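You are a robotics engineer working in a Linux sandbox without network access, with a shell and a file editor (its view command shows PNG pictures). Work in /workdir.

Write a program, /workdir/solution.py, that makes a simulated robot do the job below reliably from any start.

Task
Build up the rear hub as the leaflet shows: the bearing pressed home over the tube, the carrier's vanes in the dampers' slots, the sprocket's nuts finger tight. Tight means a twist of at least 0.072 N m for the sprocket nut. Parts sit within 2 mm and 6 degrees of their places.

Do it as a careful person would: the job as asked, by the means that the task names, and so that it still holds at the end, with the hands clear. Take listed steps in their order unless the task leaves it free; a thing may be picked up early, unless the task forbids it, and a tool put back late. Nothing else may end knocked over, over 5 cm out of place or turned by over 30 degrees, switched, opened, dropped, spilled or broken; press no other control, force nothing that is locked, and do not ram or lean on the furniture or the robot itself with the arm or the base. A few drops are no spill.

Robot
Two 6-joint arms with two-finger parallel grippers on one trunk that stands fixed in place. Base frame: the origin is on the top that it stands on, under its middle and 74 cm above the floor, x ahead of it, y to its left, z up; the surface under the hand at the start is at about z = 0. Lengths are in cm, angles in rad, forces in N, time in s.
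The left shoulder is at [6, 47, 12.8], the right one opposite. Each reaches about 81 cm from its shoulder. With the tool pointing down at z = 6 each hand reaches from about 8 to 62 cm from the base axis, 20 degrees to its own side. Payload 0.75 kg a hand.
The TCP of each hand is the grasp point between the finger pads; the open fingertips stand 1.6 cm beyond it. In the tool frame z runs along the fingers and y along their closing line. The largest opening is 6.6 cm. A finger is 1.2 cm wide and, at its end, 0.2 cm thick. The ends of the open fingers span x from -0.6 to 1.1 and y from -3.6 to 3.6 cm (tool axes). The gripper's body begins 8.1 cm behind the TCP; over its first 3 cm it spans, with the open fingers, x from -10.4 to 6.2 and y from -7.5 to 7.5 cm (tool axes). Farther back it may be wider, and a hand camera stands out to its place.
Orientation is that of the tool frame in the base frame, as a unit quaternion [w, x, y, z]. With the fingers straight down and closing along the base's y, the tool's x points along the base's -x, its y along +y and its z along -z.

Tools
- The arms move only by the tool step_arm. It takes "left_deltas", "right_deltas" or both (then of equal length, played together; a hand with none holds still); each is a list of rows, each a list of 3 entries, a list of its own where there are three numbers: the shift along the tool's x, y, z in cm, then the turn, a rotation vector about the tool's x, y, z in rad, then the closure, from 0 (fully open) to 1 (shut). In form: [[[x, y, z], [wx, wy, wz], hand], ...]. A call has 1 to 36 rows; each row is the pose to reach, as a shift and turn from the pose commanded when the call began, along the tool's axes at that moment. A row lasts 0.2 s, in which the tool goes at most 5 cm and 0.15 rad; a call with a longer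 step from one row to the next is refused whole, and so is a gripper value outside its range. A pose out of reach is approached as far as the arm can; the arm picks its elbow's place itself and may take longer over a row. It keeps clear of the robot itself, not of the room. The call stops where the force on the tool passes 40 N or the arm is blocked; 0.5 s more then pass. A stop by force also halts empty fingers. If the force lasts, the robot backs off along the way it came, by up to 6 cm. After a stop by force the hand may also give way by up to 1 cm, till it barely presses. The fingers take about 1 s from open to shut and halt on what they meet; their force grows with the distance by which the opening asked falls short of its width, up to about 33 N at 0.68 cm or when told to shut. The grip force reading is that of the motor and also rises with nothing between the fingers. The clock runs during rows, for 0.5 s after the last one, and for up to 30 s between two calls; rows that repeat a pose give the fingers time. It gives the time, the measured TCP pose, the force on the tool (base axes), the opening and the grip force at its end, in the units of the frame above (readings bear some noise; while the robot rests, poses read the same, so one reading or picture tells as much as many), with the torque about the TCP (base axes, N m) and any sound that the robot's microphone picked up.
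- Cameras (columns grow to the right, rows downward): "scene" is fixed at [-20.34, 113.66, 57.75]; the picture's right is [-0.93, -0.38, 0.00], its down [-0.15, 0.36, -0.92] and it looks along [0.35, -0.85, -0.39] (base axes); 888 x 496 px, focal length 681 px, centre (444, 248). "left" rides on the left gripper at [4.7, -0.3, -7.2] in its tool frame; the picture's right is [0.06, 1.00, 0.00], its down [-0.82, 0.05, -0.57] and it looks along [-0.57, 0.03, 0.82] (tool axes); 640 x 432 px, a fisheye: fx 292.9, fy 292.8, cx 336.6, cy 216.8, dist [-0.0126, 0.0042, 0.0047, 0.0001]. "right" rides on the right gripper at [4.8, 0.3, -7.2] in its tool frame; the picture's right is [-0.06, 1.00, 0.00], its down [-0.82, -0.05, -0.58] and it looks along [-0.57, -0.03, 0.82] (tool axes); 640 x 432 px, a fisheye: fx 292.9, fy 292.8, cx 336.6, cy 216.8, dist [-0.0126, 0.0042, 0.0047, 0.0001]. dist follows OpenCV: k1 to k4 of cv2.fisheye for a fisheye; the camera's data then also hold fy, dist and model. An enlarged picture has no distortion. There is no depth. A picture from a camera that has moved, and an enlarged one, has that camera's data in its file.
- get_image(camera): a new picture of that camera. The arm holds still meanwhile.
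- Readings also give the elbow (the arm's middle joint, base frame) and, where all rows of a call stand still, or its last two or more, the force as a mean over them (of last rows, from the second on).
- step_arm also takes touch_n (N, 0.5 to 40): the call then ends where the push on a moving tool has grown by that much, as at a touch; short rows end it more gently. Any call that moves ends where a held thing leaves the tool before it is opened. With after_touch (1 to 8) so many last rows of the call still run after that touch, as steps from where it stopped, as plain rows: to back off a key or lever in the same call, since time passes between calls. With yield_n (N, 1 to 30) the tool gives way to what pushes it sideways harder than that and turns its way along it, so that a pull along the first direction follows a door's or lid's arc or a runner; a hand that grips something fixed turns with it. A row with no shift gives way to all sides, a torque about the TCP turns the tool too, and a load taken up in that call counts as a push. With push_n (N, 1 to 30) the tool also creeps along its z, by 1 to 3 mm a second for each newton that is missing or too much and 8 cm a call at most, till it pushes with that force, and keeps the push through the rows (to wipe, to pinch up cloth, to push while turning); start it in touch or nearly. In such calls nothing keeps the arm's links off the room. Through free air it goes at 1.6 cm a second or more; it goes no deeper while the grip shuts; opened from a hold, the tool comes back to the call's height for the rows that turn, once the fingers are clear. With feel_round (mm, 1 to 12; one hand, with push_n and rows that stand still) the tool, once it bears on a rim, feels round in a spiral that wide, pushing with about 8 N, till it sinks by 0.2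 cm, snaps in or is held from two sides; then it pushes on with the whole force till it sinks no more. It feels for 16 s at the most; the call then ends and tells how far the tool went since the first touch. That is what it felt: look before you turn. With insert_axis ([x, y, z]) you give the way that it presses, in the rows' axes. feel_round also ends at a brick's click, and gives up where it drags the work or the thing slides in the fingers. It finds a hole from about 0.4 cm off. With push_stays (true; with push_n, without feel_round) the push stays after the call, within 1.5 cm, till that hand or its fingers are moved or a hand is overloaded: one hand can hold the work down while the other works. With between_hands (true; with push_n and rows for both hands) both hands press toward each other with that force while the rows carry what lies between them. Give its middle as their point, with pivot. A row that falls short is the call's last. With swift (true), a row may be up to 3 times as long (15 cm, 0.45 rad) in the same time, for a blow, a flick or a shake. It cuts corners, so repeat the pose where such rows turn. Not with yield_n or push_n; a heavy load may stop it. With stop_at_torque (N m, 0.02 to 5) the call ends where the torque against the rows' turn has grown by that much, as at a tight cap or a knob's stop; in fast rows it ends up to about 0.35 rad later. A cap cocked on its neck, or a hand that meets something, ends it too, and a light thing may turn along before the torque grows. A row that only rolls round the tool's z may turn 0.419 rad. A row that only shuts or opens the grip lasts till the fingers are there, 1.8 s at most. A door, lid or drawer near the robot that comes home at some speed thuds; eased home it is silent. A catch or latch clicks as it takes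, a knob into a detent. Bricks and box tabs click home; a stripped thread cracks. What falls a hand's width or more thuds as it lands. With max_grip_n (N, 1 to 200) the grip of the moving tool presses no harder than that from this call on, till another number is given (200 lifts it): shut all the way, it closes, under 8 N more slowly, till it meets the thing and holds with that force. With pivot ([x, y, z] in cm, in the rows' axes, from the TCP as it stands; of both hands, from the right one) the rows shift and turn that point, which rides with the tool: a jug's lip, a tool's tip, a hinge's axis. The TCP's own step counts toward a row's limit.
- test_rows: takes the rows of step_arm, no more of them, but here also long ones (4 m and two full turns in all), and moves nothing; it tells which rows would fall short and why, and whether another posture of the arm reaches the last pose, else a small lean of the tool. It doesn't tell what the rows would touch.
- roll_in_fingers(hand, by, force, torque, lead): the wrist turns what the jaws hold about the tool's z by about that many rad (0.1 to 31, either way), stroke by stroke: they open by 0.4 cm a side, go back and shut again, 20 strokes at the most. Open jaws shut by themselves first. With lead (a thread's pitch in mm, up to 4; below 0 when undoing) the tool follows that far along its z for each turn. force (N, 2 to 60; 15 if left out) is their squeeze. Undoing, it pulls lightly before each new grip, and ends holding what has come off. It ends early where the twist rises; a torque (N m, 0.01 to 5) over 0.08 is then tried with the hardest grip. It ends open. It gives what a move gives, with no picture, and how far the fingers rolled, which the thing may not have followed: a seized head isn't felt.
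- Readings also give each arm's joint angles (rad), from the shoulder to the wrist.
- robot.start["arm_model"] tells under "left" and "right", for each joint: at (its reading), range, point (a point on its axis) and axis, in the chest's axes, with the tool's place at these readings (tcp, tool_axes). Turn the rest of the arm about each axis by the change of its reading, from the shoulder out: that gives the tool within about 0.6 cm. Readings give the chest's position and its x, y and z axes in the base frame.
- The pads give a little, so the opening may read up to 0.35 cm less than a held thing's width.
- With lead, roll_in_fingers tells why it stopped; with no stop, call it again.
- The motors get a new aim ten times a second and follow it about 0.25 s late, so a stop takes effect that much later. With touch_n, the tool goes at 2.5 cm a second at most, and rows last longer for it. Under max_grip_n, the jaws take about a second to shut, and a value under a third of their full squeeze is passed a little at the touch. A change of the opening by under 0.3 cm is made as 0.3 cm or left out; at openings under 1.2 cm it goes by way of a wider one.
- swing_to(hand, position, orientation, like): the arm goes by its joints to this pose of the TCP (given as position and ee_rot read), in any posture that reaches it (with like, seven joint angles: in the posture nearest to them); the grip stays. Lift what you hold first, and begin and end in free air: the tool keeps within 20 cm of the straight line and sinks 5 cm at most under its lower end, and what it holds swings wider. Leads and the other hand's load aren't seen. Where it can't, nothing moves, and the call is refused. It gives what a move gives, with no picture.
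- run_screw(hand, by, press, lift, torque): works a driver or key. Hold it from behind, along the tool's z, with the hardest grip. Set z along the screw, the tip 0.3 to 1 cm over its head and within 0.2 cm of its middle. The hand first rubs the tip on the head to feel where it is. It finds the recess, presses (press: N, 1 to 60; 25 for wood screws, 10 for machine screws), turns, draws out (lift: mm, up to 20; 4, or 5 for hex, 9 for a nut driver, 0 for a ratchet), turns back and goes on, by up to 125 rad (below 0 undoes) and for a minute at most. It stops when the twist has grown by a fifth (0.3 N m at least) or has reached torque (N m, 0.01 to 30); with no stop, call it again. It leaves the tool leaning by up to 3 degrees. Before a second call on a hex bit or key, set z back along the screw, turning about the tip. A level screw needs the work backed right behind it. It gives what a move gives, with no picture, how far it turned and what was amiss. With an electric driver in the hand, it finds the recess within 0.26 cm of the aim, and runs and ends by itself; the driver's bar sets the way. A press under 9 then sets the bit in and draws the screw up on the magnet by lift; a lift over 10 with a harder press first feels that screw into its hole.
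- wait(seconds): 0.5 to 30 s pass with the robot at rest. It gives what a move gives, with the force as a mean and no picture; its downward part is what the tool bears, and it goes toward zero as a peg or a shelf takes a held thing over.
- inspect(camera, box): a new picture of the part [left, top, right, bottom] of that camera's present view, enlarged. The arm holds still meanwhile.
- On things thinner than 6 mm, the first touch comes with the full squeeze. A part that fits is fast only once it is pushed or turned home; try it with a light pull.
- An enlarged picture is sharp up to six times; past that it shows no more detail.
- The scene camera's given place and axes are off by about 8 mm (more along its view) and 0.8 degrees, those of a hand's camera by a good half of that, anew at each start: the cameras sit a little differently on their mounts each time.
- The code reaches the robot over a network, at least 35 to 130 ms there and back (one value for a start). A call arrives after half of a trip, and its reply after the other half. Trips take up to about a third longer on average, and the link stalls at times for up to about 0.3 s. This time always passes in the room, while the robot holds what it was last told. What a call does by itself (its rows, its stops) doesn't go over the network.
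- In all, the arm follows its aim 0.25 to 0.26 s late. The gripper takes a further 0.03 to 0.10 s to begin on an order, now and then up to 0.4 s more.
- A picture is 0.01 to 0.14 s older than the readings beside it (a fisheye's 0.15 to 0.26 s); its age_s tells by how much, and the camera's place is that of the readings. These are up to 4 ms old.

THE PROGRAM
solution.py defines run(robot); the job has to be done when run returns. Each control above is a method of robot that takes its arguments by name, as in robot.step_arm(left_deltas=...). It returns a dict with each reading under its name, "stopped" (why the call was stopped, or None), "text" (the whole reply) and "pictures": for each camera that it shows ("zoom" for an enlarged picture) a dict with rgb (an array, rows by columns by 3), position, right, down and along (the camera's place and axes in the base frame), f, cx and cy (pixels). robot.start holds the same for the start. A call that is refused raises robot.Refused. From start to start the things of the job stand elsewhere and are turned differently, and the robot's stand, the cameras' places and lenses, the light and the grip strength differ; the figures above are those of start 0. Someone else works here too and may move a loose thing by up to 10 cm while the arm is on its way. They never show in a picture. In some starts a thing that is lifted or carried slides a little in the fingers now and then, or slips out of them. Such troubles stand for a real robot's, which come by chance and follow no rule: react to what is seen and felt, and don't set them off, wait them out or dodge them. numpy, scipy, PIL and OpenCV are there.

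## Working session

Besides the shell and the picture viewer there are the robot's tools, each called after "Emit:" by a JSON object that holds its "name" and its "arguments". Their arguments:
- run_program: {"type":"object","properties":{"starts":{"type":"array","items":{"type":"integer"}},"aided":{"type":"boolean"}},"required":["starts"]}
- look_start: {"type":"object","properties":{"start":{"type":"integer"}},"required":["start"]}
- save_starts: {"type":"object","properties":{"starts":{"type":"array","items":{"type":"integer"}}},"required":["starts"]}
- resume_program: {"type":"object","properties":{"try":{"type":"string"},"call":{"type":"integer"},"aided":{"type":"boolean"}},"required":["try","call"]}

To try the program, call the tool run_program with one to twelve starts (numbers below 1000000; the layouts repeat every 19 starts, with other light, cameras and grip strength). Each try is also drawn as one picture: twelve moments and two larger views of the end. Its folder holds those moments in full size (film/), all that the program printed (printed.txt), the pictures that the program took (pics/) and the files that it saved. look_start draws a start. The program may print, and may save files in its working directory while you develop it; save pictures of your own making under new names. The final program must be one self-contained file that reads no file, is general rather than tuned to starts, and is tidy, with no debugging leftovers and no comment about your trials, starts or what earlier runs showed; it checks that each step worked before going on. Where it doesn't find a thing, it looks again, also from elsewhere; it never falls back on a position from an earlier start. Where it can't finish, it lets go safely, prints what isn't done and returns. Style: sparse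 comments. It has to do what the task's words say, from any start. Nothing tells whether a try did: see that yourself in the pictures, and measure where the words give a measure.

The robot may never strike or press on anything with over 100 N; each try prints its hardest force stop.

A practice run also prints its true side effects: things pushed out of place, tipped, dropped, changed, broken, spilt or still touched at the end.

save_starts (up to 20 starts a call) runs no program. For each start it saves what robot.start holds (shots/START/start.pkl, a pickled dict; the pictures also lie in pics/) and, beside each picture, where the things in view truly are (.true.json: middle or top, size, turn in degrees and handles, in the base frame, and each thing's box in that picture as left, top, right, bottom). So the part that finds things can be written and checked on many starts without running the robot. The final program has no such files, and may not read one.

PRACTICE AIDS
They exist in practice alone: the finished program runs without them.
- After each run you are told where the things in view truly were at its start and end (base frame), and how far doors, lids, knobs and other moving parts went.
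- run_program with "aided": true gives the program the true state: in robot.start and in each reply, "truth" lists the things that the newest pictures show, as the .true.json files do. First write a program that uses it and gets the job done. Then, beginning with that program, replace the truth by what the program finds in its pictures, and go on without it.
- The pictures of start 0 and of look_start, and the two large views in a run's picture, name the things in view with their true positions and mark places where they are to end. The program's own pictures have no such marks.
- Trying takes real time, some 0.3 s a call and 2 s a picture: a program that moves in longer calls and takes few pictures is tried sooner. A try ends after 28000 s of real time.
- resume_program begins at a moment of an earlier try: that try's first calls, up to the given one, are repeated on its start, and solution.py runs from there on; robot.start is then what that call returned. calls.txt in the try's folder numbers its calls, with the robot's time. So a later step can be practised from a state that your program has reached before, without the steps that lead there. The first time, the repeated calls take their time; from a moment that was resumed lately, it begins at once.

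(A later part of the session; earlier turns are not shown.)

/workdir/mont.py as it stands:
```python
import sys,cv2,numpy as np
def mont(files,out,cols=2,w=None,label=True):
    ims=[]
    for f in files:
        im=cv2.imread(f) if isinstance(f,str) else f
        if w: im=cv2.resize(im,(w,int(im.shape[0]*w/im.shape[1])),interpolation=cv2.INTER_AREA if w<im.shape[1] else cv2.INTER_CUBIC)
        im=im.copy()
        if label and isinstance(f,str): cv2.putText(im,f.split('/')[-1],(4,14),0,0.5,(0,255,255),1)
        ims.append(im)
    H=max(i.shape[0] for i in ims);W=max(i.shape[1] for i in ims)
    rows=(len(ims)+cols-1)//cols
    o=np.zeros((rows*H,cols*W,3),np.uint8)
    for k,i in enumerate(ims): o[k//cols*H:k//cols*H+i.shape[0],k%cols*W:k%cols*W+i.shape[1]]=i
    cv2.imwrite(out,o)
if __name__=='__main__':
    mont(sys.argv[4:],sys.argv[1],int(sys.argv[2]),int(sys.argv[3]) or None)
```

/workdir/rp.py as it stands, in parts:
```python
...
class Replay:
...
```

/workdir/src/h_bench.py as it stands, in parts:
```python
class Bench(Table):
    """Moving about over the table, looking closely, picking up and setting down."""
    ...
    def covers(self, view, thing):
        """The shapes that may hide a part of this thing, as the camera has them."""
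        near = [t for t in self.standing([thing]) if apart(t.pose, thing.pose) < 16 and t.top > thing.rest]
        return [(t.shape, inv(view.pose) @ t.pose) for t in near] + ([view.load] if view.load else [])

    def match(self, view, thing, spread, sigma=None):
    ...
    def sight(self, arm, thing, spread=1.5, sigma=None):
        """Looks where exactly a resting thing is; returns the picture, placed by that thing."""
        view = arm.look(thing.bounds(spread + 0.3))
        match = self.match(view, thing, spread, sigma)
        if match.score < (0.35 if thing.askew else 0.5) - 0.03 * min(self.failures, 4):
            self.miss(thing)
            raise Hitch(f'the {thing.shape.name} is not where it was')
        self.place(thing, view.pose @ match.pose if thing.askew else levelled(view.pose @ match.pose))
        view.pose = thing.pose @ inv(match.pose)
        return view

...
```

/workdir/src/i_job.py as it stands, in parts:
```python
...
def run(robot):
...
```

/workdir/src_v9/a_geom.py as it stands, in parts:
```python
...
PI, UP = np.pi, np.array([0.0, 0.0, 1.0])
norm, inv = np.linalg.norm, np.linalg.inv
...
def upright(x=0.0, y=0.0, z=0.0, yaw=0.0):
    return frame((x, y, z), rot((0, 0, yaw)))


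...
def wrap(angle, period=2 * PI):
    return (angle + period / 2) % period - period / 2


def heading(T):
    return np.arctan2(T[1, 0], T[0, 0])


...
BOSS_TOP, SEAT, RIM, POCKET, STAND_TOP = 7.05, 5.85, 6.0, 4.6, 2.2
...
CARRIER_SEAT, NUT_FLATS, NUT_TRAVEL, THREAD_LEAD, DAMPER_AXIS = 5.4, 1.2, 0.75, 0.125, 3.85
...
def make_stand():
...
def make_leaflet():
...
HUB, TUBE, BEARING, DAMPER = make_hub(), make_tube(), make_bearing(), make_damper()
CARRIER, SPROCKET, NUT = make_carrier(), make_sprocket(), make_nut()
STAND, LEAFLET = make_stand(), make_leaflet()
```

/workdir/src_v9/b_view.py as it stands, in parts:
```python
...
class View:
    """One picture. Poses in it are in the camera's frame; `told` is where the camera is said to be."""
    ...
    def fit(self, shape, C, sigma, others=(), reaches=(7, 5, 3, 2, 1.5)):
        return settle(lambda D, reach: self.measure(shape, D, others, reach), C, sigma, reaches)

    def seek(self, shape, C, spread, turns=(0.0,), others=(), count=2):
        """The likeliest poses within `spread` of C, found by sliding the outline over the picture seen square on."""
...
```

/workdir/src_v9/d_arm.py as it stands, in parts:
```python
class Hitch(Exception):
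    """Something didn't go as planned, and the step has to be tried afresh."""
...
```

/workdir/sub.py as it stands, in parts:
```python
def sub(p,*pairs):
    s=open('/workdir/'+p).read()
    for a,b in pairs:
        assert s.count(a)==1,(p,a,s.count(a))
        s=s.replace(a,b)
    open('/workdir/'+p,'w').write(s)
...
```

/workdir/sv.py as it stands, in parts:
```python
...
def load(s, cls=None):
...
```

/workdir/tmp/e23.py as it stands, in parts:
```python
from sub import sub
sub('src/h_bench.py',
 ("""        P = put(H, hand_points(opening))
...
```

```bash
cd /workdir; grep -n -A22 "^def make_sprocket" src/a_geom.py; grep -n -A24 "def seek" src/b_view.py; grep -n -A36 "    def fit" src/b_view.py; sed -n '/def large_sightings/,/def find_leaflet/p' src/f_table.py; sed -n '/def take_stock/,/^$/p' src/f_table.py; cat rp.py
```

```text
308:def make_sprocket():
309-    edges, w = [], 0.417
310-    for z, n in ((0.6, 2), (0.0, 1)):
311-        window = [arc(4.03, z, 4 * n, span=w), arc(5.98, z, 6 * n, span=w)]
312-        window += [line((*polar(4.1, s), z), (*polar(5.9, s), z), 3 * n) for s in (-w, w)]
313-        edges += [arc(2.895, z, 24 * n)] + around(window, 4) + [arc(0.455, z, 6 * n, c) for c in STUDS]
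314-    edges += around([line((7.21, 0.29 * s, 0.6), (7.55, 0.11 * s, 0.6), 1) for s in (-1, 1)], 36)
315-    edges += around([line((6.905, -0.05, 0.6), (6.905, 0.05, 0.6), 1)], 36, PI / 36)
316-
317-    def relief(x, y, r):
318-        a = np.arctan2(y, x)
319-        window = (abs(wrap(a, PI / 2)) < w) & (r > 4.03) & (r < 5.98)
320-        rim = 6.9 + 0.7 * np.clip(1.15 - abs(wrap(a, PI / 18)) / 0.062, 0, 1)
321-        return ((r > 2.9) & (r < rim) & ~window & (off_stud(x, y) > 0.455)) * 0.6
322-    return Shape('sprocket', 4, 7.6, 0.6, edges, relief, turns=20, reversible=True)
323-
324-
325-def make_nut():
326-    edges = [arc(0.428, 1.04, 30), arc(0.428, 0, 20), arc(0.845, 0.18, 26), arc(0.845, 0.02, 20)]
327-    flat = [line((0.65, -0.32, 1.04), (0.65, 0.32, 1.04), 6), line((0.65, 0.375, 0.3), (0.65, 0.375, 1), 4)]
328-    edges += around(flat, 6)
329-
330-    def relief(x, y, r):
123:    def seek(self, shape, C, spread, turns=(0.0,), others=(), count=2):
124-        """The likeliest poses within `spread` of C, found by sliding the outline over the picture seen square on."""
125-        eye = inv(C)[:3, 3]
126-        cell = max(min(0.2, shape.radius / 11), norm(eye) / self.f[0], spread / 170)
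127-        n, outlines = int(np.ceil(spread / cell)), []
128-        for turn in turns:
129-            T = upright(yaw=turn)
130-            E = self.unhidden(shape, C @ T, shape.samples(put(inv(T), eye)), others)
131-            ends = [put(T, P) - eye for P in (E[:, :3], E[:, :3] + 0.01 * E[:, 3:])]
132-            a, b = (eye[:2] + P[:, :2] * (shape.level - eye[2]) / np.minimum(P[:, 2:], -1) for P in ends)
133-            near = norm(a, axis=1) < shape.radius + 2 * shape.height + 3
134-            outlines.append(np.c_[edge_kind(b - a), np.rint(a / cell).astype(int)][near])
135-        m = max(abs(outline[:, 1:]).max(initial=1) for outline in outlines)
136-        maps = self.edge_maps(C @ upright(z=shape.level), cell, n + m)
137-        votes = np.zeros((len(turns), 2 * n + 1, 2 * n + 1), np.float32)
138-        for tally, outline in zip(votes, outlines):
139-            for kind, u, v in outline + (0, m, m):
140-                tally += maps[kind, v:v + 2 * n + 1, u:u + 2 * n + 1]
141-            tally /= len(outline) + 5
142-        best, found = votes.max(0), []
143-        for _ in range(count):
144-            v, u = np.unravel_index(best.argmax(), best.shape)
145-            found.append(C @ upright((u - n) * cell, (v - n) * cell, 0, turns[votes[:, v, u].argmax()]))
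146-            cv2.circle(best, (int(u), int(v)), max(3, int(min(spread / 5, shape.radius / 2) / cell)), -1e6, -1)
147-        return found
120:    def fit(self, shape, C, sigma, others=(), reaches=(7, 5, 3, 2, 1.5)):
121-        return settle(lambda D, reach: self.measure(shape, D, others, reach), C, sigma, reaches)
122-
123-    def seek(self, shape, C, spread, turns=(0.0,), others=(), count=2):
124-        """The likeliest poses within `spread` of C, found by sliding the outline over the picture seen square on."""
125-        eye = inv(C)[:3, 3]
126-        cell = max(min(0.2, shape.radius / 11), norm(eye) / self.f[0], spread / 170)
127-        n, outlines = int(np.ceil(spread / cell)), []
128-        for turn in turns:
129-            T = upright(yaw=turn)
130-            E = self.unhidden(shape, C @ T, shape.samples(put(inv(T), eye)), others)
131-            ends = [put(T, P) - eye for P in (E[:, :3], E[:, :3] + 0.01 * E[:, 3:])]
132-            a, b = (eye[:2] + P[:, :2] * (shape.level - eye[2]) / np.minimum(P[:, 2:], -1) for P in ends)
133-            near = norm(a, axis=1) < shape.radius + 2 * shape.height + 3
134-            outlines.append(np.c_[edge_kind(b - a), np.rint(a / cell).astype(int)][near])
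135-        m = max(abs(outline[:, 1:]).max(initial=1) for outline in outlines)
136-        maps = self.edge_maps(C @ upright(z=shape.level), cell, n + m)
137-        votes = np.zeros((len(turns), 2 * n + 1, 2 * n + 1), np.float32)
138-        for tally, outline in zip(votes, outlines):
139-            for kind, u, v in outline + (0, m, m):
140-                tally += maps[kind, v:v + 2 * n + 1, u:u + 2 * n + 1]
141-            tally /= len(outline) + 5
142-        best, found = votes.max(0), []
143-        for _ in range(count):
144-            v, u = np.unravel_index(best.argmax(), best.shape)
145-            found.append(C @ upright((u - n) * cell, (v - n) * cell, 0, turns[votes[:, v, u].argmax()]))
146-            cv2.circle(best, (int(u), int(v)), max(3, int(min(spread / 5, shape.radius / 2) / cell)), -1e6, -1)
147-        return found
148-
149-    def votes(self, shape, spots):
150-        """How well a shape's edges show, for each of its attitudes (rows) and each spot for its middle (columns)."""
151-        spots = put(inv(self.pose), spots)
152-        centre = (spots.min(0) + spots.max(0)) / 2
153-        C, distance = frame(centre, tipping(-centre)), norm(centre)
154-
155-        def cells(P):
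156-            return np.rint(P[..., :2] / (1 - P[..., 2:] / distance) / shape.grain).astype(int)
    def large_sightings(self, views):
        """Finds hub, carrier and sprocket in pictures from cameras that aren't calibrated yet."""
        sightings = []
        for thing in (self.hub, self.carrier, self.sprocket):
            found = [(view, match) for view in views
                     for match in self.candidates(thing.shape, thing.rest, view, rough=True)[:1]]
            view, best = max(found, key=lambda entry: entry[1].score, default=(None, None))
            if best and best.score > 0.6:
                thing.pose, thing.known = levelled(view.pose @ best.pose, thing.rest), True
                sightings += [(v, thing, m) for v, m in found if apart(v.pose @ m.pose, thing.pose) < 9]
        return sightings

    def find_stand(self, views):
        """Finds which way the stand's rails run, from what shows of it through the sprocket."""
        def shows(pose):
            sigma = (0.005,) * 3 + (0.15,) * 3
            matches = [view.fit(STAND, C @ pose, sigma, [(SPROCKET, C @ self.sprocket.pose)], (4, 3, 2))
                       for view in views for C in [inv(view.arm.camera(view.q))]]
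            return sum(m.score * m.samples for m in matches)
        self.things.append(Thing(STAND, 0.0, max(turned(at_height(self.sprocket.pose, 0), 4)[:2], key=shows)))

    def find_leaflet(self, views):
    def take_stock(self, views):
        """Looks for every missing thing among what the pictures show and isn't accounted for."""
        for view in views:
            view.pose = view.arm.camera(view.q)
            self.mask_known(view)
        for group in ((HUB, CARRIER, SPROCKET), (DAMPER, BEARING, TUBE, NUT)):
            missing = [t for t in [self.crown] + self.loose() if not (t.known or t.dropped) and t.shape in group]
            wanted = {(t.shape, rest) for t in missing for rest in ([t.rest] if t.fitted else [t.rest, 0.0])}
            finds = [(self.merit(view, shape, match), shape, rest, view, match) for shape, rest in wanted
                     for view in views for match in self.candidates(shape, rest, view)]
            for merit, shape, rest, view, match in sorted(finds, key=lambda find: -find[0]):
                thing = next((t for t in missing if t.shape is shape and not t.known), None)
                if thing and merit > 0.55 and len(view.outline(shape, match.pose)[0]) > 0.7 * match.samples:
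                    thing.rest = rest
                    self.place(thing, levelled(view.pose @ match.pose, rest))
                    for other in views:
                        other.block(put(inv(other.pose), thing.bounds(0.3)))

from dev import *
class Replay:
    Refused=type('Refused',(Exception,),{})
    def __init__(s,run):
        d='runs/'+run; s.L,out=loadlog(d); s.files=[o[0] for o in out]; s.k=0; s.n=0
        s.start=dict(s.L[0][2]); s.start['pictures']={c:dict(p,rgb=cv2.imread('%s/pics/000_%s.png'%(d,c))[:,:,::-1].copy() if os.path.exists('%s/pics/000_%s.png'%(d,c)) else np.zeros((432,640,3),np.uint8)) for c,p in s.start['pictures'].items()}
    def __getattr__(s,name):
        def call(**kw):
            s.n+=1; n,_,r=s.L[s.n]
            if n!=name: raise StopIteration('diverged at %d'%s.n)
            r=dict(r)
            if n in('inspect','get_image'):
                r['pictures']={c:dict(p,rgb=cv2.imread(s.files[s.k])[:,:,::-1].copy()) for c,p in r['pictures'].items()}; s.k+=1
            return r
        return call
def view_at(job,run,call):
    """the View of a logged inspect call, with job's calibration"""
    L,out=loadlog('runs/'+run); idx=[i for i,e in enumerate(L) if e[0] in('inspect','get_image')]; f,kw,r,last=out[idx.index(call)]
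    arm=job.arms[kw['camera']=='right']; arm.note(last); v=View(dict(r['pictures']['zoom'],rgb=cv2.imread(f)[:,:,::-1].copy()))
    v.arm,v.q,v.pose,v.load=arm,arm.q,arm.camera(arm.q),None
    for side in (-1,1): v.block(put(inv(arm.mount),finger_body(arm.width,side)))
    return v
```

```bash
cd /workdir && cat dev.py | head -20; cat > tmp/alias.py <<'E'
import sys, glob, os, pickle
from rp import *
from multiprocessing import Pool
for _f in sorted(glob.glob('/workdir/src_v9/[a-y]_*.py')): exec(compile(open(_f).read(), _f, 'exec'))
def one(name):
    out = []; R = Replay(name); old = Bench.sight
    def sight(self, arm, thing, spread=1.5, sigma=None):
        view = old(self, arm, thing, spread, sigma)
        if thing.shape in (HUB, SPROCKET) and not thing.askew:
            C, others = inv(view.pose) @ thing.pose, self.covers(view, thing); n = 5 if thing.shape is HUB else 9
            sc = [view.fit(thing.shape, C @ upright(yaw=k * PI / 2 / n), sigma or (0.006, 0.006, 0.2, 1, 1, 0.08), others) for k in range(n)]
            far = [m.score for m in sc[1:] if abs(wrap(heading(inv(C) @ m.pose), PI / 2)) > 0.08]
            out.append((name, R.n, thing.shape.name, len(self.stack), arm.load and arm.load.shape.name, sc[0].score, max(far, default=0)))
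        return view
    Bench.sight = sight
    try: run(R)
    except (StopIteration, IndexError, RuntimeError): pass
    Bench.sight = old
    return out
if __name__ == '__main__':
    with Pool(2) as p: res = sum(p.map(one, [r[5:] for r in sorted(glob.glob('runs/047_start*'))], 1), [])
    pickle.dump(res, open('tmp/alias.pkl', 'wb'))
    import collections; by = collections.defaultdict(list)
    for r in res: by[r[2], r[4]].append(r)
    for k, rs in by.items():
        d = np.array([r[5] - r[6] for r in rs]); print(k, len(rs), 'true %.2f alias %.2f  diff min %.3f p10 %.3f med %.3f' % (np.median([r[5] for r in rs]), np.median([r[6] for r in rs]), d.min(), np.percentile(d, 10), np.median(d)))
    for r in res:
        if r[5] - r[6] < 0.02: print(r[:5], '%.2f %.2f' % r[5:])
E
time OMP_NUM_THREADS=1 PYTHONPATH=.:tmp:$PYTHONPATH timeout 575 python3 tmp/alias.py 2>&1 | grep -v "^[a-z ]*[0-9]*: " | tail -40
```

```text
import os
os.environ.setdefault('OMP_NUM_THREADS','1'); os.environ.setdefault('OPENBLAS_NUM_THREADS','1')
import glob, json, pickle
for _f in sorted(glob.glob('/workdir/src/[a-y]_*.py')): exec(compile(open(_f).read(),_f,'exec'))
from mont import mont
np.set_printoptions(suppress=True,linewidth=170,precision=3)
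def loadpic(f):
    d=json.load(open(f.replace('.png','.json'))); d['rgb']=cv2.imread(f)[:,:,::-1].copy(); return d
def loadlog(d):
    L=pickle.load(open(d+'/log.pkl','rb')); fs=sorted(f for f in glob.glob(d+'/pics/*.png') if not os.path.basename(f).startswith('000')); fs.sort(key=lambda f:int(os.path.basename(f).split('_')[0])); k=0; last={}; out=[]
    for n,kw,r in L:
        if 'left_position' in r: last=r
        if n in('inspect','get_image'): out.append((fs[k],kw,r,last)); k+=1
    return L,out
_vi=View.__init__
def _vi2(s,p): _vi(s,p); s.rgb=p["rgb"]
if not os.environ.get("NORGB"): View.__init__=_vi2
def overlay(v,items,col=(0,255,0)):
    im=v.rgb[:,:,::-1].copy()
    for sh,C in items:
('hub', None) 30 true 0.74 alias 0.63  diff min 0.000 p10 0.016 med 0.099
('hub', 'tube') 11 true 0.73 alias 0.64  diff min 0.002 p10 0.069 med 0.092
('hub', 'bearing') 10 true 0.74 alias 0.65  diff min 0.065 p10 0.069 med 0.096
('hub', 'damper') 36 true 0.80 alias 0.75  diff min -0.050 p10 0.009 med 0.040
('hub', 'carrier') 9 true 0.85 alias 0.85  diff min -0.063 p10 -0.042 med -0.008
('sprocket', None) 99 true 0.78 alias 0.55  diff min 0.158 p10 0.179 med 0.215
('sprocket', 'nut') 36 true 0.76 alias 0.53  diff min 0.098 p10 0.178 med 0.230
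('047_start400', 132, 'hub', 1, None) 0.64 0.63
('047_start400', 148, 'hub', 1, 'tube') 0.63 0.62
('047_start404', 310, 'hub', 5, 'damper') 0.74 0.74
('047_start404', 363, 'hub', 7, 'carrier') 0.81 0.85
('047_start405', 282, 'hub', 4, 'damper') 0.80 0.79
('047_start405', 368, 'hub', 7, 'carrier') 0.85 0.86
('047_start409', 299, 'hub', 6, 'damper') 0.79 0.80
('047_start409', 329, 'hub', 7, 'carrier') 0.87 0.87
('047_start413', 209, 'hub', 4, 'damper') 0.76 0.74
('047_start413', 298, 'hub', 7, 'carrier') 0.85 0.84
('047_start414', 312, 'hub', 7, 'carrier') 0.77 0.83
('047_start415', 89, 'hub', 1, None) 0.62 0.62
('047_start415', 262, 'hub', 6, 'damper') 0.77 0.82
('047_start415', 291, 'hub', 7, 'carrier') 0.85 0.86
('047_start416', 113, 'hub', 1, None) 0.57 0.57
('047_start416', 351, 'hub', 6, 'damper') 0.78 0.76
('047_start416', 373, 'hub', 7, 'carrier') 0.76 0.79
('047_start417', 316, 'hub', 6, 'damper') 0.81 0.79
('047_start417', 346, 'hub', 7, 'carrier') 0.84 0.83
('047_start418', 134, 'hub', 1, None) 0.61 0.59
('047_start418', 339, 'hub', 5, 'damper') 0.81 0.81
('047_start418', 368, 'hub', 6, 'damper') 0.85 0.84
('047_start418', 396, 'hub', 7, 'carrier') 0.85 0.85
real	7m41.445s
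user	14m42.662s
sys	0m2.563s
```

```bash
cd /workdir && cat > tmp/a518.py <<'E'
from dev import *
import json
def view(n):
    f = 'runs/052_start518/pics/%d_zoom' % n
    return View(dict(json.load(open(f + '.json')), rgb=cv2.imread(f + '.png')[:, :, ::-1].copy()))
# hub yaw in the failed and the good try, and the held damper's yaw, all in the camera's told frame
for nh, nd in ((286, 285), (305, 304), (362, 361)):
    v = view(nh); C = inv(v.told); best = None
    for x in np.arange(18, 36, 3):
        for y in np.arange(-9, 10, 3):
            for D in v.seek(HUB, C @ upright(x, y), 2.5, np.arange(20) * PI / 40, count=1):
                m = v.fit(HUB, D, (0.05, 0.05, 0.2, 1, 1, 1), reaches=(14, 10, 7, 5, 3, 2, 1.5))
                if best is None or m.score > best.score: best = m
    sc = [v.fit(HUB, best.pose @ upright(yaw=k * PI / 10), (0.006, 0.006, 0.2, 1, 1, 0.08)).score for k in range(5)]
    w = view(nd); bd = None
    for yaw in np.arange(24) * PI / 12:
        for D in w.seek(DAMPER, best.pose @ upright(0, 0, POCKET + 5.6, yaw) @ upright(DAMPER_AXIS), 2.0, count=1):
            m = w.fit(DAMPER, D, (0.02, 0.02, 0.2, 1, 1, 0.5), reaches=(14, 10, 7, 5, 3, 2, 1.5))
            if bd is None or m.score > bd.score: bd = m
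    print(nh, 'hub scores by 18 deg', np.round(sc, 2), 'damper %.2f yaw to hub %.1f' % (bd.score, np.degrees(wrap(heading(inv(best.pose) @ bd.pose), PI / 2))))
E
OMP_NUM_THREADS=1 PYTHONPATH=.:$PYTHONPATH python3 tmp/a518.py
```

```text
286 hub scores by 18 deg [0.58 0.5  0.5  0.49 0.51] damper 0.44 yaw to hub -17.3
305 hub scores by 18 deg [0.55 0.49 0.49 0.49 0.5 ] damper 0.44 yaw to hub -16.7
362 hub scores by 18 deg [0.51 0.44 0.43 0.43 0.43] damper 0.51 yaw to hub -7.9
```

```bash
cd /workdir && cat > tmp/alias2.py <<'E'
import sys, glob, os, pickle
from rp import *
from multiprocessing import Pool
for _f in sorted(glob.glob('/workdir/src_v9/[a-y]_*.py')): exec(compile(open(_f).read(), _f, 'exec'))
def one(name):
    out = []; R = Replay(name); old = Bench.sight
    def sight(self, arm, thing, spread=1.5, sigma=None):
        view = old(self, arm, thing, spread, sigma)
        if thing.shape in (HUB, SPROCKET) and not thing.askew:
            t = R.L[R.n][2]['truth']; t = t['things'] if isinstance(t, dict) else t
            t = [x for x in t if ('wheel hub' if thing.shape is HUB else 'rear sprocket') in x['name']]
            pose, C, rows = view.pose, inv(view.pose) @ thing.pose, []
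            for k in range(18):
                view.pose = thing.pose @ inv(C @ upright(yaw=k * PI / 36)); m = self.match(view, thing, 0, sigma)
                rows.append((m.score, np.degrees(wrap(heading(pose @ m.pose) - np.radians(t[0]['yaw']), PI / 2)) if t else np.nan))
            view.pose = pose
            out.append((name, R.n, thing.shape.name, len(self.stack), arm.load and arm.load.shape.name, np.array(rows)))
        return view
    Bench.sight = sight
    try: run(R)
    except (StopIteration, IndexError, RuntimeError): pass
    Bench.sight = old
    return out
if __name__ == '__main__':
    with Pool(2) as p: res = sum(p.map(one, [r[5:] for r in sorted(glob.glob('runs/047_start*'))], 1), [])
    pickle.dump(res, open('tmp/alias2.pkl', 'wb'))
E
(OMP_NUM_THREADS=1 PYTHONPATH=.:tmp:$PYTHONPATH python3 tmp/alias2.py > tmp/alias2.out 2>&1; echo done >> tmp/alias2.out) & 
sleep 570; tail -3 /workdir/tmp/alias2.out
```

```text
bearing: the bearing is not in its seat
damper 1: the damper is not where it was
done
```

```bash
cd /workdir && cat > tmp/alias3.py <<'E'
import pickle, numpy as np, collections
res = pickle.load(open('tmp/alias2.pkl', 'rb')); by = collections.defaultdict(list)
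for name, n, shape, k, load, rows in res:
    good = abs(rows[:, 1]) < 3.5
    if np.isnan(rows[0, 1]) or not good.any(): print('no truth', name, n, rows[0]); continue
    d = rows[good, 0].max() - rows[~good, 0].max()
    by[shape, load, min(k, 7) if shape == 'hub' and k > 3 else 0].append(d)
    if d < 0.03 or not good[0]: print(name, n, shape, k, load, 'first %.2f (%.1f deg) true %.2f alias %.2f' % (*rows[0], rows[good, 0].max(), rows[~good, 0].max()))
for k, d in sorted(by.items(), key=str): print(k, len(d), 'min %.3f p10 %.3f med %.3f' % (min(d), np.percentile(d, 10), np.median(d)))
E
python3 tmp/alias3.py
```

```text
047_start400 132 hub 1 None first 0.64 (5.7 deg) true 0.73 alias 0.66
047_start400 148 hub 1 tube first 0.63 (5.2 deg) true 0.75 alias 0.67
047_start404 363 hub 7 carrier first 0.81 (0.3 deg) true 0.82 alias 0.81
047_start415 89 hub 1 None first 0.62 (4.5 deg) true 0.75 alias 0.65
047_start415 262 hub 6 damper first 0.77 (-1.5 deg) true 0.77 alias 0.75
047_start416 113 hub 1 None first 0.57 (7.0 deg) true 0.70 alias 0.60
047_start418 134 hub 1 None first 0.61 (5.3 deg) true 0.72 alias 0.63
('hub', 'bearing', 0) 10 min 0.067 p10 0.071 med 0.097
('hub', 'carrier', 7) 9 min 0.003 p10 0.027 med 0.052
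('hub', 'damper', 0) 9 min 0.046 p10 0.053 med 0.086
('hub', 'damper', 4) 9 min 0.032 p10 0.048 med 0.081
('hub', 'damper', 5) 9 min 0.059 p10 0.061 med 0.084
('hub', 'damper', 6) 9 min 0.013 p10 0.044 med 0.073
('hub', 'tube', 0) 11 min 0.068 p10 0.078 med 0.092
('hub', None, 0) 30 min 0.066 p10 0.087 med 0.100
('sprocket', 'nut', 0) 36 min 0.069 p10 0.157 med 0.208
('sprocket', None, 0) 99 min 0.120 p10 0.150 med 0.182
```

```bash
cd /workdir && cat > tmp/e24.py <<'E'
from sub import sub
sub('src/h_bench.py',
 ("""            raise Hitch(f'the {thing.shape.name} is not where it was')
""", """            raise Hitch(f'the {thing.shape.name} is not where it was')
        if thing.shape in (HUB, CARRIER, SPROCKET) and not thing.askew:
            match = self.best_turn(view, thing, match, sigma)
"""),
 ("""    def sight(self, arm, thing, spread=1.5, sigma=None):
""", """    def best_turn(self, view, thing, match, sigma):
        \"\"\"Tries every turn of a round part, as its teeth or holes also match when they are some pitches off.\"\"\"
        view, matches = copy(view), []
        for k in range(18):
            view.pose = thing.pose @ inv(match.pose @ upright(yaw=k * PI / 36))
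            matches.append(self.match(view, thing, 0, sigma))
        best = max(matches, key=lambda m: m.score)
        return best if best.score > matches[0].score + 0.04 else match

    def sight(self, arm, thing, spread=1.5, sigma=None):
"""))
E
PYTHONPATH=.:$PYTHONPATH python3 tmp/e24.py; sed -n '/^class View/,/def pixels/p' src/b_view.py; cat > tmp/alias4.py <<'E'
import sys, glob, os, pickle
from rp import *
from multiprocessing import Pool
_bt = Bench.best_turn
for _f in sorted(glob.glob('/workdir/src_v9/[a-y]_*.py')): exec(compile(open(_f).read(), _f, 'exec'))
NAMES = {'hub': 'wheel hub', 'sprocket': 'rear sprocket', 'carrier': 'carrier'}
def one(name):
    out = []; R = Replay(name); old = Bench.sight; rng = np.random.default_rng(0)
    def sight(self, arm, thing, spread=1.5, sigma=None):
        view = old(self, arm, thing, spread, sigma)
        if thing.shape in (HUB, SPROCKET, CARRIER) and not thing.askew and (thing.shape is CARRIER or rng.random() < 0.3):
            t = R.L[R.n][2]['truth']; t = t['things'] if isinstance(t, dict) else t
            t = [x for x in t if NAMES[thing.shape.name] in x['name']]; pose = view.pose; row = []
            for off in (0, rng.choice([-1, 1]) * rng.uniform(0.12, 0.6)):
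                view.pose = thing.pose @ inv(inv(pose) @ thing.pose @ upright(yaw=off)); m0 = self.match(view, thing, 0, sigma)
                m = _bt(self, view, thing, m0, sigma)
                row += [m0.score, m.score, np.degrees(wrap(heading(pose @ m.pose) - np.radians(t[0]['yaw']), PI / 2))]
            view.pose = pose
            out.append((name, R.n, thing.shape.name, len(self.stack), arm.load and arm.load.shape.name, np.round(row, 2)))
        return view
    Bench.sight = sight
    try: run(R)
    except (StopIteration, IndexError, RuntimeError): pass
    Bench.sight = old
    return out
if __name__ == '__main__':
    with Pool(2) as p: res = sum(p.map(one, [r[5:] for r in sorted(glob.glob('runs/047_start*'))], 1), [])
    import collections; c = collections.Counter()
    for r in res:
        c[r[2], 'kept' if abs(r[5][2]) < 3 else 'BAD', 'cured' if abs(r[5][5]) < 3 else 'uncured'] += 1
        if abs(r[5][2]) >= 3 or abs(r[5][5]) >= 3: print('>', r)
    print('>', c); print('> carrier', np.percentile([r[5][4] - r[5][3] for r in res if r[2] == 'carrier'], [0, 10, 50]))
E
(OMP_NUM_THREADS=1 PYTHONPATH=.:tmp:$PYTHONPATH python3 tmp/alias4.py > tmp/alias4.out 2>&1; echo "> done" >> tmp/alias4.out) & 
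for i in $(seq 56); do sleep 10; grep -q "> done" /workdir/tmp/alias4.out && break; done; grep -v "^[a-z ]*[0-9]*: " /workdir/tmp/alias4.out | cut -c1-200 | tail -40
```

```text
class View:
    """One picture. Poses in it are in the camera's frame; `told` is where the camera is said to be."""

    def __init__(self, picture):
        self.size = np.array(picture['rgb'].shape[1::-1])
        self.f = np.array([picture['f'], picture.get('fy', picture['f'])])
        self.centre = np.array([picture['cx'], picture['cy']]) - 0.5
        self.dist = picture['dist'] if picture.get('model') == 'fisheye' else None
        U, _, V = np.linalg.svd(np.array([picture['right'], picture['down'], picture['along']]).T)
        self.told = self.pose = frame(picture['position'], U @ V)
        tone = np.sqrt(picture['rgb'].astype(np.float32))
        tone = cv2.GaussianBlur(tone * float(180 / max(np.percentile(tone[::8, ::8], 75), 6)), (0, 0), 0.9)
        self.marked = (cv2.Sobel(tone, -1, 1, 0) ** 2 + cv2.Sobel(tone, -1, 0, 1) ** 2).sum(2) > 60 ** 2
        self.tone, self.free = (100 * tone).astype(np.uint16), np.ones(tone.shape[:2], np.uint8)
        if self.dist is not None:
            v, u = np.indices(self.free.shape)
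            self.free[np.hypot(u - self.centre[0], v - self.centre[1]) > 1.06 * self.f[0]] = 0

    def pixels(self, P):
> ('047_start404', 394, 'carrier', 8, 'sprocket', array([ 0.65,  0.65, -0.2 ,  0.65,  0.65,  9.95]))
> ('047_start414', 340, 'carrier', 8, 'sprocket', array([  0.71,   0.71,   0.3 ,   0.45,   0.73, -11.69]))
> ('047_start415', 325, 'carrier', 8, 'sprocket', array([ 0.77,  0.77, -0.42,  0.6 ,  0.8 , 15.88]))
> ('047_start416', 364, 'carrier', 7, None, array([ 0.76,  0.76,  1.13,  0.49,  0.49, -4.48]))
> ('047_start417', 336, 'carrier', 7, None, array([ 0.75,  0.75, -0.76,  0.48,  0.48, -6.76]))
> ('047_start417', 373, 'carrier', 8, 'sprocket', array([  0.72,   0.72,  -1.28,   0.49,   0.74, -10.24]))
> Counter({('sprocket', 'kept', 'cured'): 27, ('hub', 'kept', 'cured'): 15, ('carrier', 'kept', 'cured'): 12, ('carrier', 'kept', 'uncured'): 6})
> carrier [0.    0.    0.245]
> done
```

```bash
cd /workdir; grep -n "HUB, CARRIER, SPROCKET" src/*.py; cat > tmp/e25.py <<'E'
from sub import sub
sub('src/h_bench.py',
 ("        if thing.shape in (HUB, CARRIER, SPROCKET) and not thing.askew:\n",
  "        if thing.shape in LARGE and not thing.askew and not (arm.load and arm.load.shape in LARGE):\n"))
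sub('src/f_table.py', ("for group in ((HUB, CARRIER, SPROCKET), (DAMPER, BEARING, TUBE, NUT)):", "for group in (LARGE, SMALL):"))
sub('src/a_geom.py', ("STAND, LEAFLET = make_stand(), make_leaflet()\n", "STAND, LEAFLET = make_stand(), make_leaflet()\nLARGE, SMALL = (HUB, CARRIER, SPROCKET), (DAMPER, BEARING, TUBE, NUT)\n"))
E
PYTHONPATH=.:$PYTHONPATH python3 tmp/e25.py; diff -r src_v9 src; ./mk.sh devrobot.py xdev.py
```

```text
src/f_table.py:222:        for group in ((HUB, CARRIER, SPROCKET), (DAMPER, BEARING, TUBE, NUT)):
src/h_bench.py:241:        if thing.shape in (HUB, CARRIER, SPROCKET) and not thing.askew:
diff -r src_v9/a_geom.py src/a_geom.py
357a358
> LARGE, SMALL = (HUB, CARRIER, SPROCKET), (DAMPER, BEARING, TUBE, NUT)
diff -r src_v9/f_table.py src/f_table.py
222c222
<         for group in ((HUB, CARRIER, SPROCKET), (DAMPER, BEARING, TUBE, NUT)):
---
>         for group in (LARGE, SMALL):
diff -r src_v9/h_bench.py src/h_bench.py
12c12
<         self.failures = 0
---
>         self.failures, self.setbacks = 0, []
16c16
<         P = put(H, hand_points(opening))
---
>         P, margin = put(H, hand_points(opening)), np.clip(2.1 - 0.3 * self.failures, 0.3, 1.5)
18c18
<                 or not arm.reaches(raised(H, rise, slant(H))) or not self.off_fixtures(P)
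---
>                 or not arm.reaches(raised(H, rise, slant(H))) or not self.off_fixtures(P, margin)
26c26,31
<         return 3.5 * ((1.2 - gaps) ** 2).sum() + 0.05 * q[5] ** 2 + 4 * max(0.8 - q[2], 0) + 2 * abs(q[3])
---
>         strain = 0.05 * q[5] ** 2 + 4 * max(0.8 - q[2], 0) + 2 * abs(q[3])
>         return strain + 3.5 * ((1.2 - gaps) ** 2).sum() + 0.25 * self.repeats(arm, H)
> 
>     def repeats(self, arm, H):
>         """How many axes this pose shares with those in which the present step has failed at the same place."""
>         return sum(((H * T).sum(0)[:3] > 0.993).sum() for one, T in self.setbacks if one is arm and apart(H, T) < 4)
219a225,233
>     def best_turn(self, view, thing, match, sigma):
>         """Tries every turn of a round part, as its teeth or holes also match when they are some pitches off."""
>         view, matches = copy(view), []
>         for k in range(18):
>             view.pose = thing.pose @ inv(match.pose @ upright(yaw=k * PI / 36))
>             matches.append(self.match(view, thing, 0, sigma))
>         best = max(matches, key=lambda m: m.score)
>         return best if best.score > matches[0].score + 0.04 else match
> 
226a241,242
>         if thing.shape in LARGE and not thing.askew and not (arm.load and arm.load.shape in LARGE):
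>             match = self.best_turn(view, thing, match, sigma)
diff -r src_v9/i_job.py src/i_job.py
58a59,61
>         bolts = grid[:, None] + polar(BOLT_CIRCLE, np.arange(24) * PI / 12).T
>         spans = np.min([norm(bolts - arm.links.shoulder[:2], axis=2) for arm in self.arms], 0)
>         cost += 3 * np.maximum(spans.max(1) - 52.5, 0)
62,63c65
<             nearer = arm.span(self.hub.pose) < other.span(self.hub.pose)
<             if own or nearer and all(other.span(t.pose) > 52 for t in loose):
---
>             if own:
214c216
<             if self.effort(arm, goal(fit.entry), arm.width, self.stack) == np.inf:
---
>             if self.effort(arm, goal(0), arm.grip.opening, self.stack, fit.entry + 2) == np.inf:
391c393
<         hitches = []
---
>         hitches, self.setbacks = [], []
401a404
>                 self.setbacks += [(arm, arm.hand) for arm in self.arms if not arm.parked]
```

Emit:
{"name": "run_program", "arguments": {"starts": [516,517,518,500,504,505,506], "aided": true}}

```text
start 516: the program ran to its end; ended at 1227 s after 719 calls; force stops 0; side effects: none; picture: runs/054_start516/film.png
truly, at the start (base frame, cm): rear wheel hub middle [38.1, -6.7, 3.5], turned -86.0 degrees; distance tube middle [18.9, -40.2, 2.4], turned -139.0 degrees; rubber damper middle [21.2, -12.0, 1.2], turned 30.0 degrees; rubber damper middle [13.7, -27.3, 1.2], turned -137.0 degrees; rubber damper middle [32.1, -44.4, 1.2], turned 145.0 degrees; rubber damper middle [43.1, -42.6, 1.2], turned -24.0 degrees; sprocket carrier middle [32.1, -26.4, 2.3], turned -88.0 degrees; rear sprocket middle [34.5, 11.0, 2.5], turned -90.0 degrees; wheel bearing middle [20.4, 7.0, 0.6], turned -113.0 degrees; sprocket nut middle [44.0, 12.6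, 0.5], turned 75.0 degrees; sprocket nut middle [18.7, -4.5, 0.5], turned 8.0 degrees; sprocket nut middle [14.1, -17.6, 0.5], turned 151.0 degrees; sprocket nut middle [36.5, 23.5, 0.5], turned -96.0 degrees; leaflet middle [57.5, -12.7, 13.3], turned -92.0 degrees
truly, at the end (base frame, cm): rear wheel hub middle [20.5, -1.1, 3.5], turned -90.0 degrees; rubber damper middle [20.5, 2.8, 5.8], turned 90.0 degrees; rubber damper middle [16.6, -1.1, 5.8], turned 180.0 degrees; rubber damper middle [24.4, -1.1, 5.8], turned 0.0 degrees; sprocket carrier middle [20.5, -1.1, 7.7], turned -90.0 degrees; rear sprocket middle [20.5, -1.1, 8.0], turned -90.0 degrees; wheel bearing middle [20.5, -1.1, 6.5], turned -114.0 degrees; sprocket nut middle [17.3, -4.3, 8.8], turned 36.0 degrees; sprocket nut middle [23.7, 2.0, 8.8], turned 24.0 degrees; sprocket nut middle [23.7, -4.3, 8.8], turned 143.0 degrees; sprocket nut middle [17.3, 2.1, 8.8], turned -98.0 degrees
damper 1: the damper is not where it was
calls 719 hitches 1

start 517: the program ran to its end; ended at 1196 s after 724 calls; force stops 0; side effects: none; picture: runs/054_start517/film.png
truly, at the start (base frame, cm): rear wheel hub middle [43.4, 1.9, 3.5], turned -154.0 degrees; distance tube middle [8.3, 10.1, 2.4], turned 143.0 degrees; rubber damper middle [28.1, -5.4, 1.2], turned 37.0 degrees; rubber damper middle [28.7, -18.8, 1.2], turned -175.0 degrees; rubber damper middle [41.0, -38.2, 1.2], turned 133.0 degrees; rubber damper middle [25.7, -30.7, 1.2], turned 82.0 degrees; sprocket carrier middle [43.2, -19.5, 2.3], turned -13.0 degrees; rear sprocket middle [39.5, 26.0, 2.5], turned -90.0 degrees; wheel bearing middle [29.0, 11.3, 0.6], turned 64.0 degrees; sprocket nut middle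 [19.5, -7.3, 0.5], turned -149.0 degrees; sprocket nut middle [22.6, 7.7, 0.5], turned -40.0 degrees; sprocket nut middle [25.4, 24.9, 0.5], turned 107.0 degrees; sprocket nut middle [39.9, 17.8, 0.5], turned 20.0 degrees; leaflet middle [67.4, 11.6, 13.3], turned -90.0 degrees
truly, at the end (base frame, cm): rear wheel hub middle [21.7, -1.9, 3.5], turned -154.0 degrees; rubber damper middle [25.2, -0.2, 5.8], turned 25.0 degrees; rubber damper middle [23.3, -5.3, 5.8], turned -64.0 degrees; rubber damper middle [18.2, -3.6, 5.8], turned -154.0 degrees; rubber damper middle [20.0, 1.6, 5.8], turned 115.0 degrees; sprocket carrier middle [21.7, -1.9, 7.7], turned 26.0 degrees; rear sprocket middle [21.7, -1.9, 8.0], turned -155.0 degrees; wheel bearing middle [21.7, -1.9, 6.5], turned 65.0 degrees; sprocket nut middle [26.0, -3.4, 8.8], turned -162.0 degrees; sprocket nut middle [17.5, -0.4, 8.8], turned -57.0 degrees; sprocket nut middle [23.2, 2.4, 8.8], turned 146.0 degrees; sprocket nut middle [20.2, -6.1, 8.8], turned 18.0 degrees
calls 724 hitches 0

start 518: the program ran to its end; ended at 1325 s after 788 calls; force stops 0; side effects: none; picture: runs/054_start518/film.png
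truly, at the start (base frame, cm): rear wheel hub middle [42.1, 8.0, 3.5], turned -161.0 degrees; distance tube middle [21.5, -24.0, 2.4], turned 156.0 degrees; rubber damper middle [16.3, 2.7, 1.2], turned -168.0 degrees; rubber damper middle [37.4, -42.3, 1.2], turned -5.0 degrees; rubber damper middle [47.2, -35.5, 1.2], turned -52.0 degrees; rubber damper middle [49.2, -15.6, 1.2], turned -177.0 degrees; sprocket carrier middle [34.2, -12.4, 2.3], turned -57.0 degrees; rear sprocket middle [39.5, 26.0, 2.5], turned -90.0 degrees; wheel bearing middle [27.4, 16.5, 0.6], turned 37.0 degrees; sprocket nut middle [19.4, -13.0, 0.5], turned 132.0 degrees; sprocket nut middle [46.8, 27.9, 0.5], turned 0.0 degrees; sprocket nut middle [26.5, 6.7, 0.5], turned 64.0 degrees; sprocket nut middle [29.2, 39.2, 0.5], turned -6.0 degrees; leaflet middle [66.1, 8.1, 13.3], turned -91.0 degrees
truly, at the end (base frame, cm): rear wheel hub middle [21.6, -0.3, 3.5], turned -159.0 degrees; distance tube middle [21.5, -0.4, 3.4], turned 155.0 degrees; rubber damper middle [18.0, -1.8, 5.8], turned -159.0 degrees; rubber damper middle [23.0, -3.9, 5.8], turned -68.0 degrees; rubber damper middle [25.2, 1.0, 5.8], turned 21.0 degrees; sprocket carrier middle [21.6, -0.3, 7.7], turned -68.0 degrees; rear sprocket middle [21.6, -0.3, 8.0], turned -159.0 degrees; wheel bearing middle [21.6, -0.3, 6.5], turned 11.0 degrees; sprocket nut middle [17.5, 1.5, 8.8], turned 88.0 degrees; sprocket nut middle [19.8, -4.5, 8.8], turned -58.0 degrees; sprocket nut middle [25.8, -2.1, 8.8], turned 59.0 degrees; sprocket nut middle [23.4, 3.8, 8.8], turned -46.0 degrees
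tube: the hand does not get to its place
calls 788 hitches 1

start 500: the program ran to its end; ended at 1260 s after 764 calls; force stops 0; side effects: none; picture: runs/054_start500/film.png
truly, at the start (base frame, cm): rear wheel hub middle [27.5, 6.0, 3.5], turned -80.0 degrees; distance tube middle [20.5, -8.3, 2.4], turned 4.0 degrees; rubber damper middle [28.7, -28.6, 1.2], turned 147.0 degrees; rubber damper middle [13.2, -29.7, 1.2], turned 88.0 degrees; rubber damper middle [48.9, -26.6, 1.2], turned -113.0 degrees; rubber damper middle [7.7, -12.3, 1.2], turned -134.0 degrees; sprocket carrier middle [39.5, -11.8, 2.3], turned -77.0 degrees; rear sprocket middle [34.5, 26.0, 2.5], turned -90.0 degrees; wheel bearing middle [43.5, -35.0, 0.6], turned 125.0 degrees; sprocket nut middle [20.1, 33.7, 0.5], turned 14.0 degrees; sprocket nut middle [36.4, 18.5, 0.5], turned -49.0 degrees; sprocket nut middle [11.3, -3.9, 0.5], turned 103.0 degrees; sprocket nut middle [10.6, 20.2, 0.5], turned 57.0 degrees; leaflet middle [59.6, 13.6, 13.3], turned -93.0 degrees
truly, at the end (base frame, cm): rear wheel hub middle [23.9, -1.0, 3.5], turned -93.0 degrees; distance tube middle [23.8, -1.0, 3.4], turned 26.0 degrees; rubber damper middle [20.0, -0.9, 5.8], turned 178.0 degrees; rubber damper middle [27.8, -1.1, 5.8], turned -2.0 degrees; rubber damper middle [23.7, -4.9, 5.8], turned -92.0 degrees; rubber damper middle [24.0, 2.8, 5.8], turned 89.0 degrees; sprocket carrier middle [23.9, -1.0, 7.7], turned -2.0 degrees; rear sprocket middle [23.9, -1.0, 8.0], turned 178.0 degrees; wheel bearing middle [23.9, -1.0, 6.5], turned 174.0 degrees; sprocket nut middle [20.8, 2.3, 8.8], turned -40.0 degrees; sprocket nut middle [20.6, -4.0, 8.8], turned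 -57.0 degrees; sprocket nut middle [27.0, -4.3, 8.8], turned 20.0 degrees; sprocket nut middle [27.2, 2.1, 8.8], turned 81.0 degrees
carrier: the hand does not get to its place
calls 764 hitches 1

start 504: the program ran to its end; ended at 1389 s after 804 calls; force stops 0; side effects: none; picture: runs/054_start504/film.png
truly, at the start (base frame, cm): rear wheel hub middle [13.7, 13.1, 3.5], turned 103.0 degrees; distance tube middle [34.7, -44.5, 2.4], turned 24.0 degrees; rubber damper middle [20.7, -5.0, 1.2], turned 152.0 degrees; rubber damper middle [8.9, -8.2, 1.2], turned -148.0 degrees; rubber damper middle [50.5, -38.1, 1.2], turned -7.0 degrees; rubber damper middle [20.6, -25.7, 1.2], turned -124.0 degrees; sprocket carrier middle [39.3, -23.9, 2.3], turned 5.0 degrees; rear sprocket middle [39.5, 16.0, 2.5], turned -90.0 degrees; wheel bearing middle [36.8, -36.1, 0.6], turned 48.0 degrees; sprocket nut middle [29.1, 22.2, 0.5], turned 35.0 degrees; sprocket nut middle [45.3, 0.3, 0.5], turned 111.0 degrees; sprocket nut middle [32.7, 1.6, 0.5], turned -99.0 degrees; sprocket nut middle [22.9, 25.4, 0.5], turned 100.0 degrees; leaflet middle [65.4, -15.5, 13.3], turned -90.0 degrees
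truly, at the end (base frame, cm): rear wheel hub middle [20.2, 0.3, 3.5], turned 103.0 degrees; rubber damper middle [21.2, -3.4, 5.8], turned -77.0 degrees; rubber damper middle [16.6, -0.5, 5.8], turned -167.0 degrees; rubber damper middle [24.1, 1.3, 5.8], turned 13.0 degrees; rubber damper middle [19.4, 4.1, 5.8], turned 103.0 degrees; sprocket carrier middle [20.3, 0.4, 7.7], turned 13.0 degrees; rear sprocket middle [20.3, 0.5, 8.0], turned -167.0 degrees; wheel bearing middle [20.2, 0.3, 6.5], turned 105.0 degrees; sprocket nut middle [16.5, 2.8, 8.8], turned 6.0 degrees; sprocket nut middle [22.7, 4.3, 8.8], turned 96.0 degrees; sprocket nut middle [24.1, -1.9, 8.8], turned -172.0 degrees; sprocket nut middle [17.9, -3.4, 8.8], turned 66.0 degrees
damper 1: the damper needs another grip
damper 2: the damper slipped out of the fingers
sprocket: the sprocket slipped out of the fingers
nut 4: the nut is not where it was
calls 804 hitches 4

start 505: the program ran to its end; ended at 1561 s after 912 calls; force stops 0; side effects: none; picture: runs/054_start505/film.png
truly, at the start (base frame, cm): rear wheel hub middle [30.0, -5.1, 3.5], turned -86.0 degrees; distance tube middle [38.5, -43.3, 2.4], turned 158.0 degrees; rubber damper middle [21.8, -19.2, 1.2], turned 24.0 degrees; rubber damper middle [21.5, -31.1, 1.2], turned -180.0 degrees; rubber damper middle [43.9, -7.6, 1.2], turned 159.0 degrees; rubber damper middle [22.5, -40.8, 1.2], turned -70.0 degrees; sprocket carrier middle [44.2, -23.7, 2.3], turned 36.0 degrees; rear sprocket middle [39.5, 16.0, 2.5], turned -90.0 degrees; wheel bearing middle [39.1, -37.7, 0.6], turned 180.0 degrees; sprocket nut middle [19.0, -0.6, 0.5], turned -120.0 degrees; sprocket nut middle [52.6, 5.4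, 0.5], turned -4.0 degrees; sprocket nut middle [15.4, -0.5, 0.5], turned 110.0 degrees; sprocket nut middle [27.6, 31.5, 0.5], turned 124.0 degrees; leaflet middle [66.3, -1.7, 13.3], turned -89.0 degrees
truly, at the end (base frame, cm): rear wheel hub middle [23.1, -1.2, 3.5], turned -86.0 degrees; distance tube middle [23.1, -1.1, 3.4], turned -144.0 degrees; rubber damper middle [23.4, -5.0, 5.8], turned -86.0 degrees; rubber damper middle [19.3, -1.5, 5.8], turned -176.0 degrees; rubber damper middle [22.9, 2.7, 5.8], turned 94.0 degrees; rubber damper middle [27.0, -0.9, 5.8], turned 4.0 degrees; sprocket carrier middle [23.1, -1.2, 7.7], turned 94.0 degrees; rear sprocket middle [23.1, -1.2, 8.0], turned -176.0 degrees; wheel bearing middle [23.1, -1.2, 6.5], turned -145.0 degrees; sprocket nut middle [26.1, 2.2, 8.8], turned 150.0 degrees; sprocket nut middle [26.5, -4.1, 8.8], turned -33.0 degrees; sprocket nut middle [19.7, 1.7, 8.8], turned 58.0 degrees; sprocket nut middle [20.2, -4.6, 8.8], turned 42.0 degrees
tube: the tube slipped out of the fingers
bearing: the bearing is not in its seat
sprocket: the sprocket slipped out of the fingers
sprocket: the sprocket slipped out of the fingers
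sprocket: the sprocket slipped out of the fingers
calls 912 hitches 5

start 506: the program ran to its end; ended at 1209 s after 721 calls; force stops 0; side effects: none; picture: runs/054_start506/film.png
truly, at the start (base frame, cm): rear wheel hub middle [32.9, 3.6, 3.5], turned 92.0 degrees; distance tube middle [31.1, -33.2, 2.4], turned -149.0 degrees; rubber damper middle [45.7, -34.7, 1.2], turned 89.0 degrees; rubber damper middle [19.6, -13.0, 1.2], turned -8.0 degrees; rubber damper middle [21.0, -29.3, 1.2], turned -55.0 degrees; rubber damper middle [40.5, -40.8, 1.2], turned 89.0 degrees; sprocket carrier middle [31.9, -15.6, 2.3], turned -78.0 degrees; rear sprocket middle [34.5, 21.0, 2.5], turned -90.0 degrees; wheel bearing middle [20.3, 0.4, 0.6], turned 46.0 degrees; sprocket nut middle [15.7, 22.7, 0.5], turned -117.0 degrees; sprocket nut middle [14.8, 1.0, 0.5], turned 144.0 degrees; sprocket nut middle [34.6, 28.4, 0.5], turned 147.0 degrees; sprocket nut middle [21.9, 6.4, 0.5], turned -68.0 degrees; leaflet middle [57.5, -6.3, 13.3], turned -80.0 degrees
truly, at the end (base frame, cm): rear wheel hub middle [23.8, -0.9, 3.5], turned 95.0 degrees; distance tube middle [23.7, -0.8, 3.4], turned -95.0 degrees; rubber damper middle [23.5, 3.0, 5.8], turned 95.0 degrees; rubber damper middle [27.7, -0.4, 5.8], turned 5.0 degrees; rubber damper middle [24.1, -4.6, 5.8], turned -84.0 degrees; rubber damper middle [19.9, -1.2, 5.8], turned -175.0 degrees; sprocket carrier middle [23.8, -0.8, 7.7], turned -85.0 degrees; rear sprocket middle [23.8, -0.8, 8.0], turned -175.0 degrees; wheel bearing middle [23.8, -0.9, 6.5], turned 91.0 degrees; sprocket nut middle [26.7, 2.6, 8.8], turned -94.0 degrees; sprocket nut middle [27.3, -3.7, 8.8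], turned 133.0 degrees; sprocket nut middle [20.9, -4.3, 8.8], turned -156.0 degrees; sprocket nut middle [20.3, 2.0, 8.8], turned -122.0 degrees
nut 2: the nut is not where it was
calls 721 hitches 1
```

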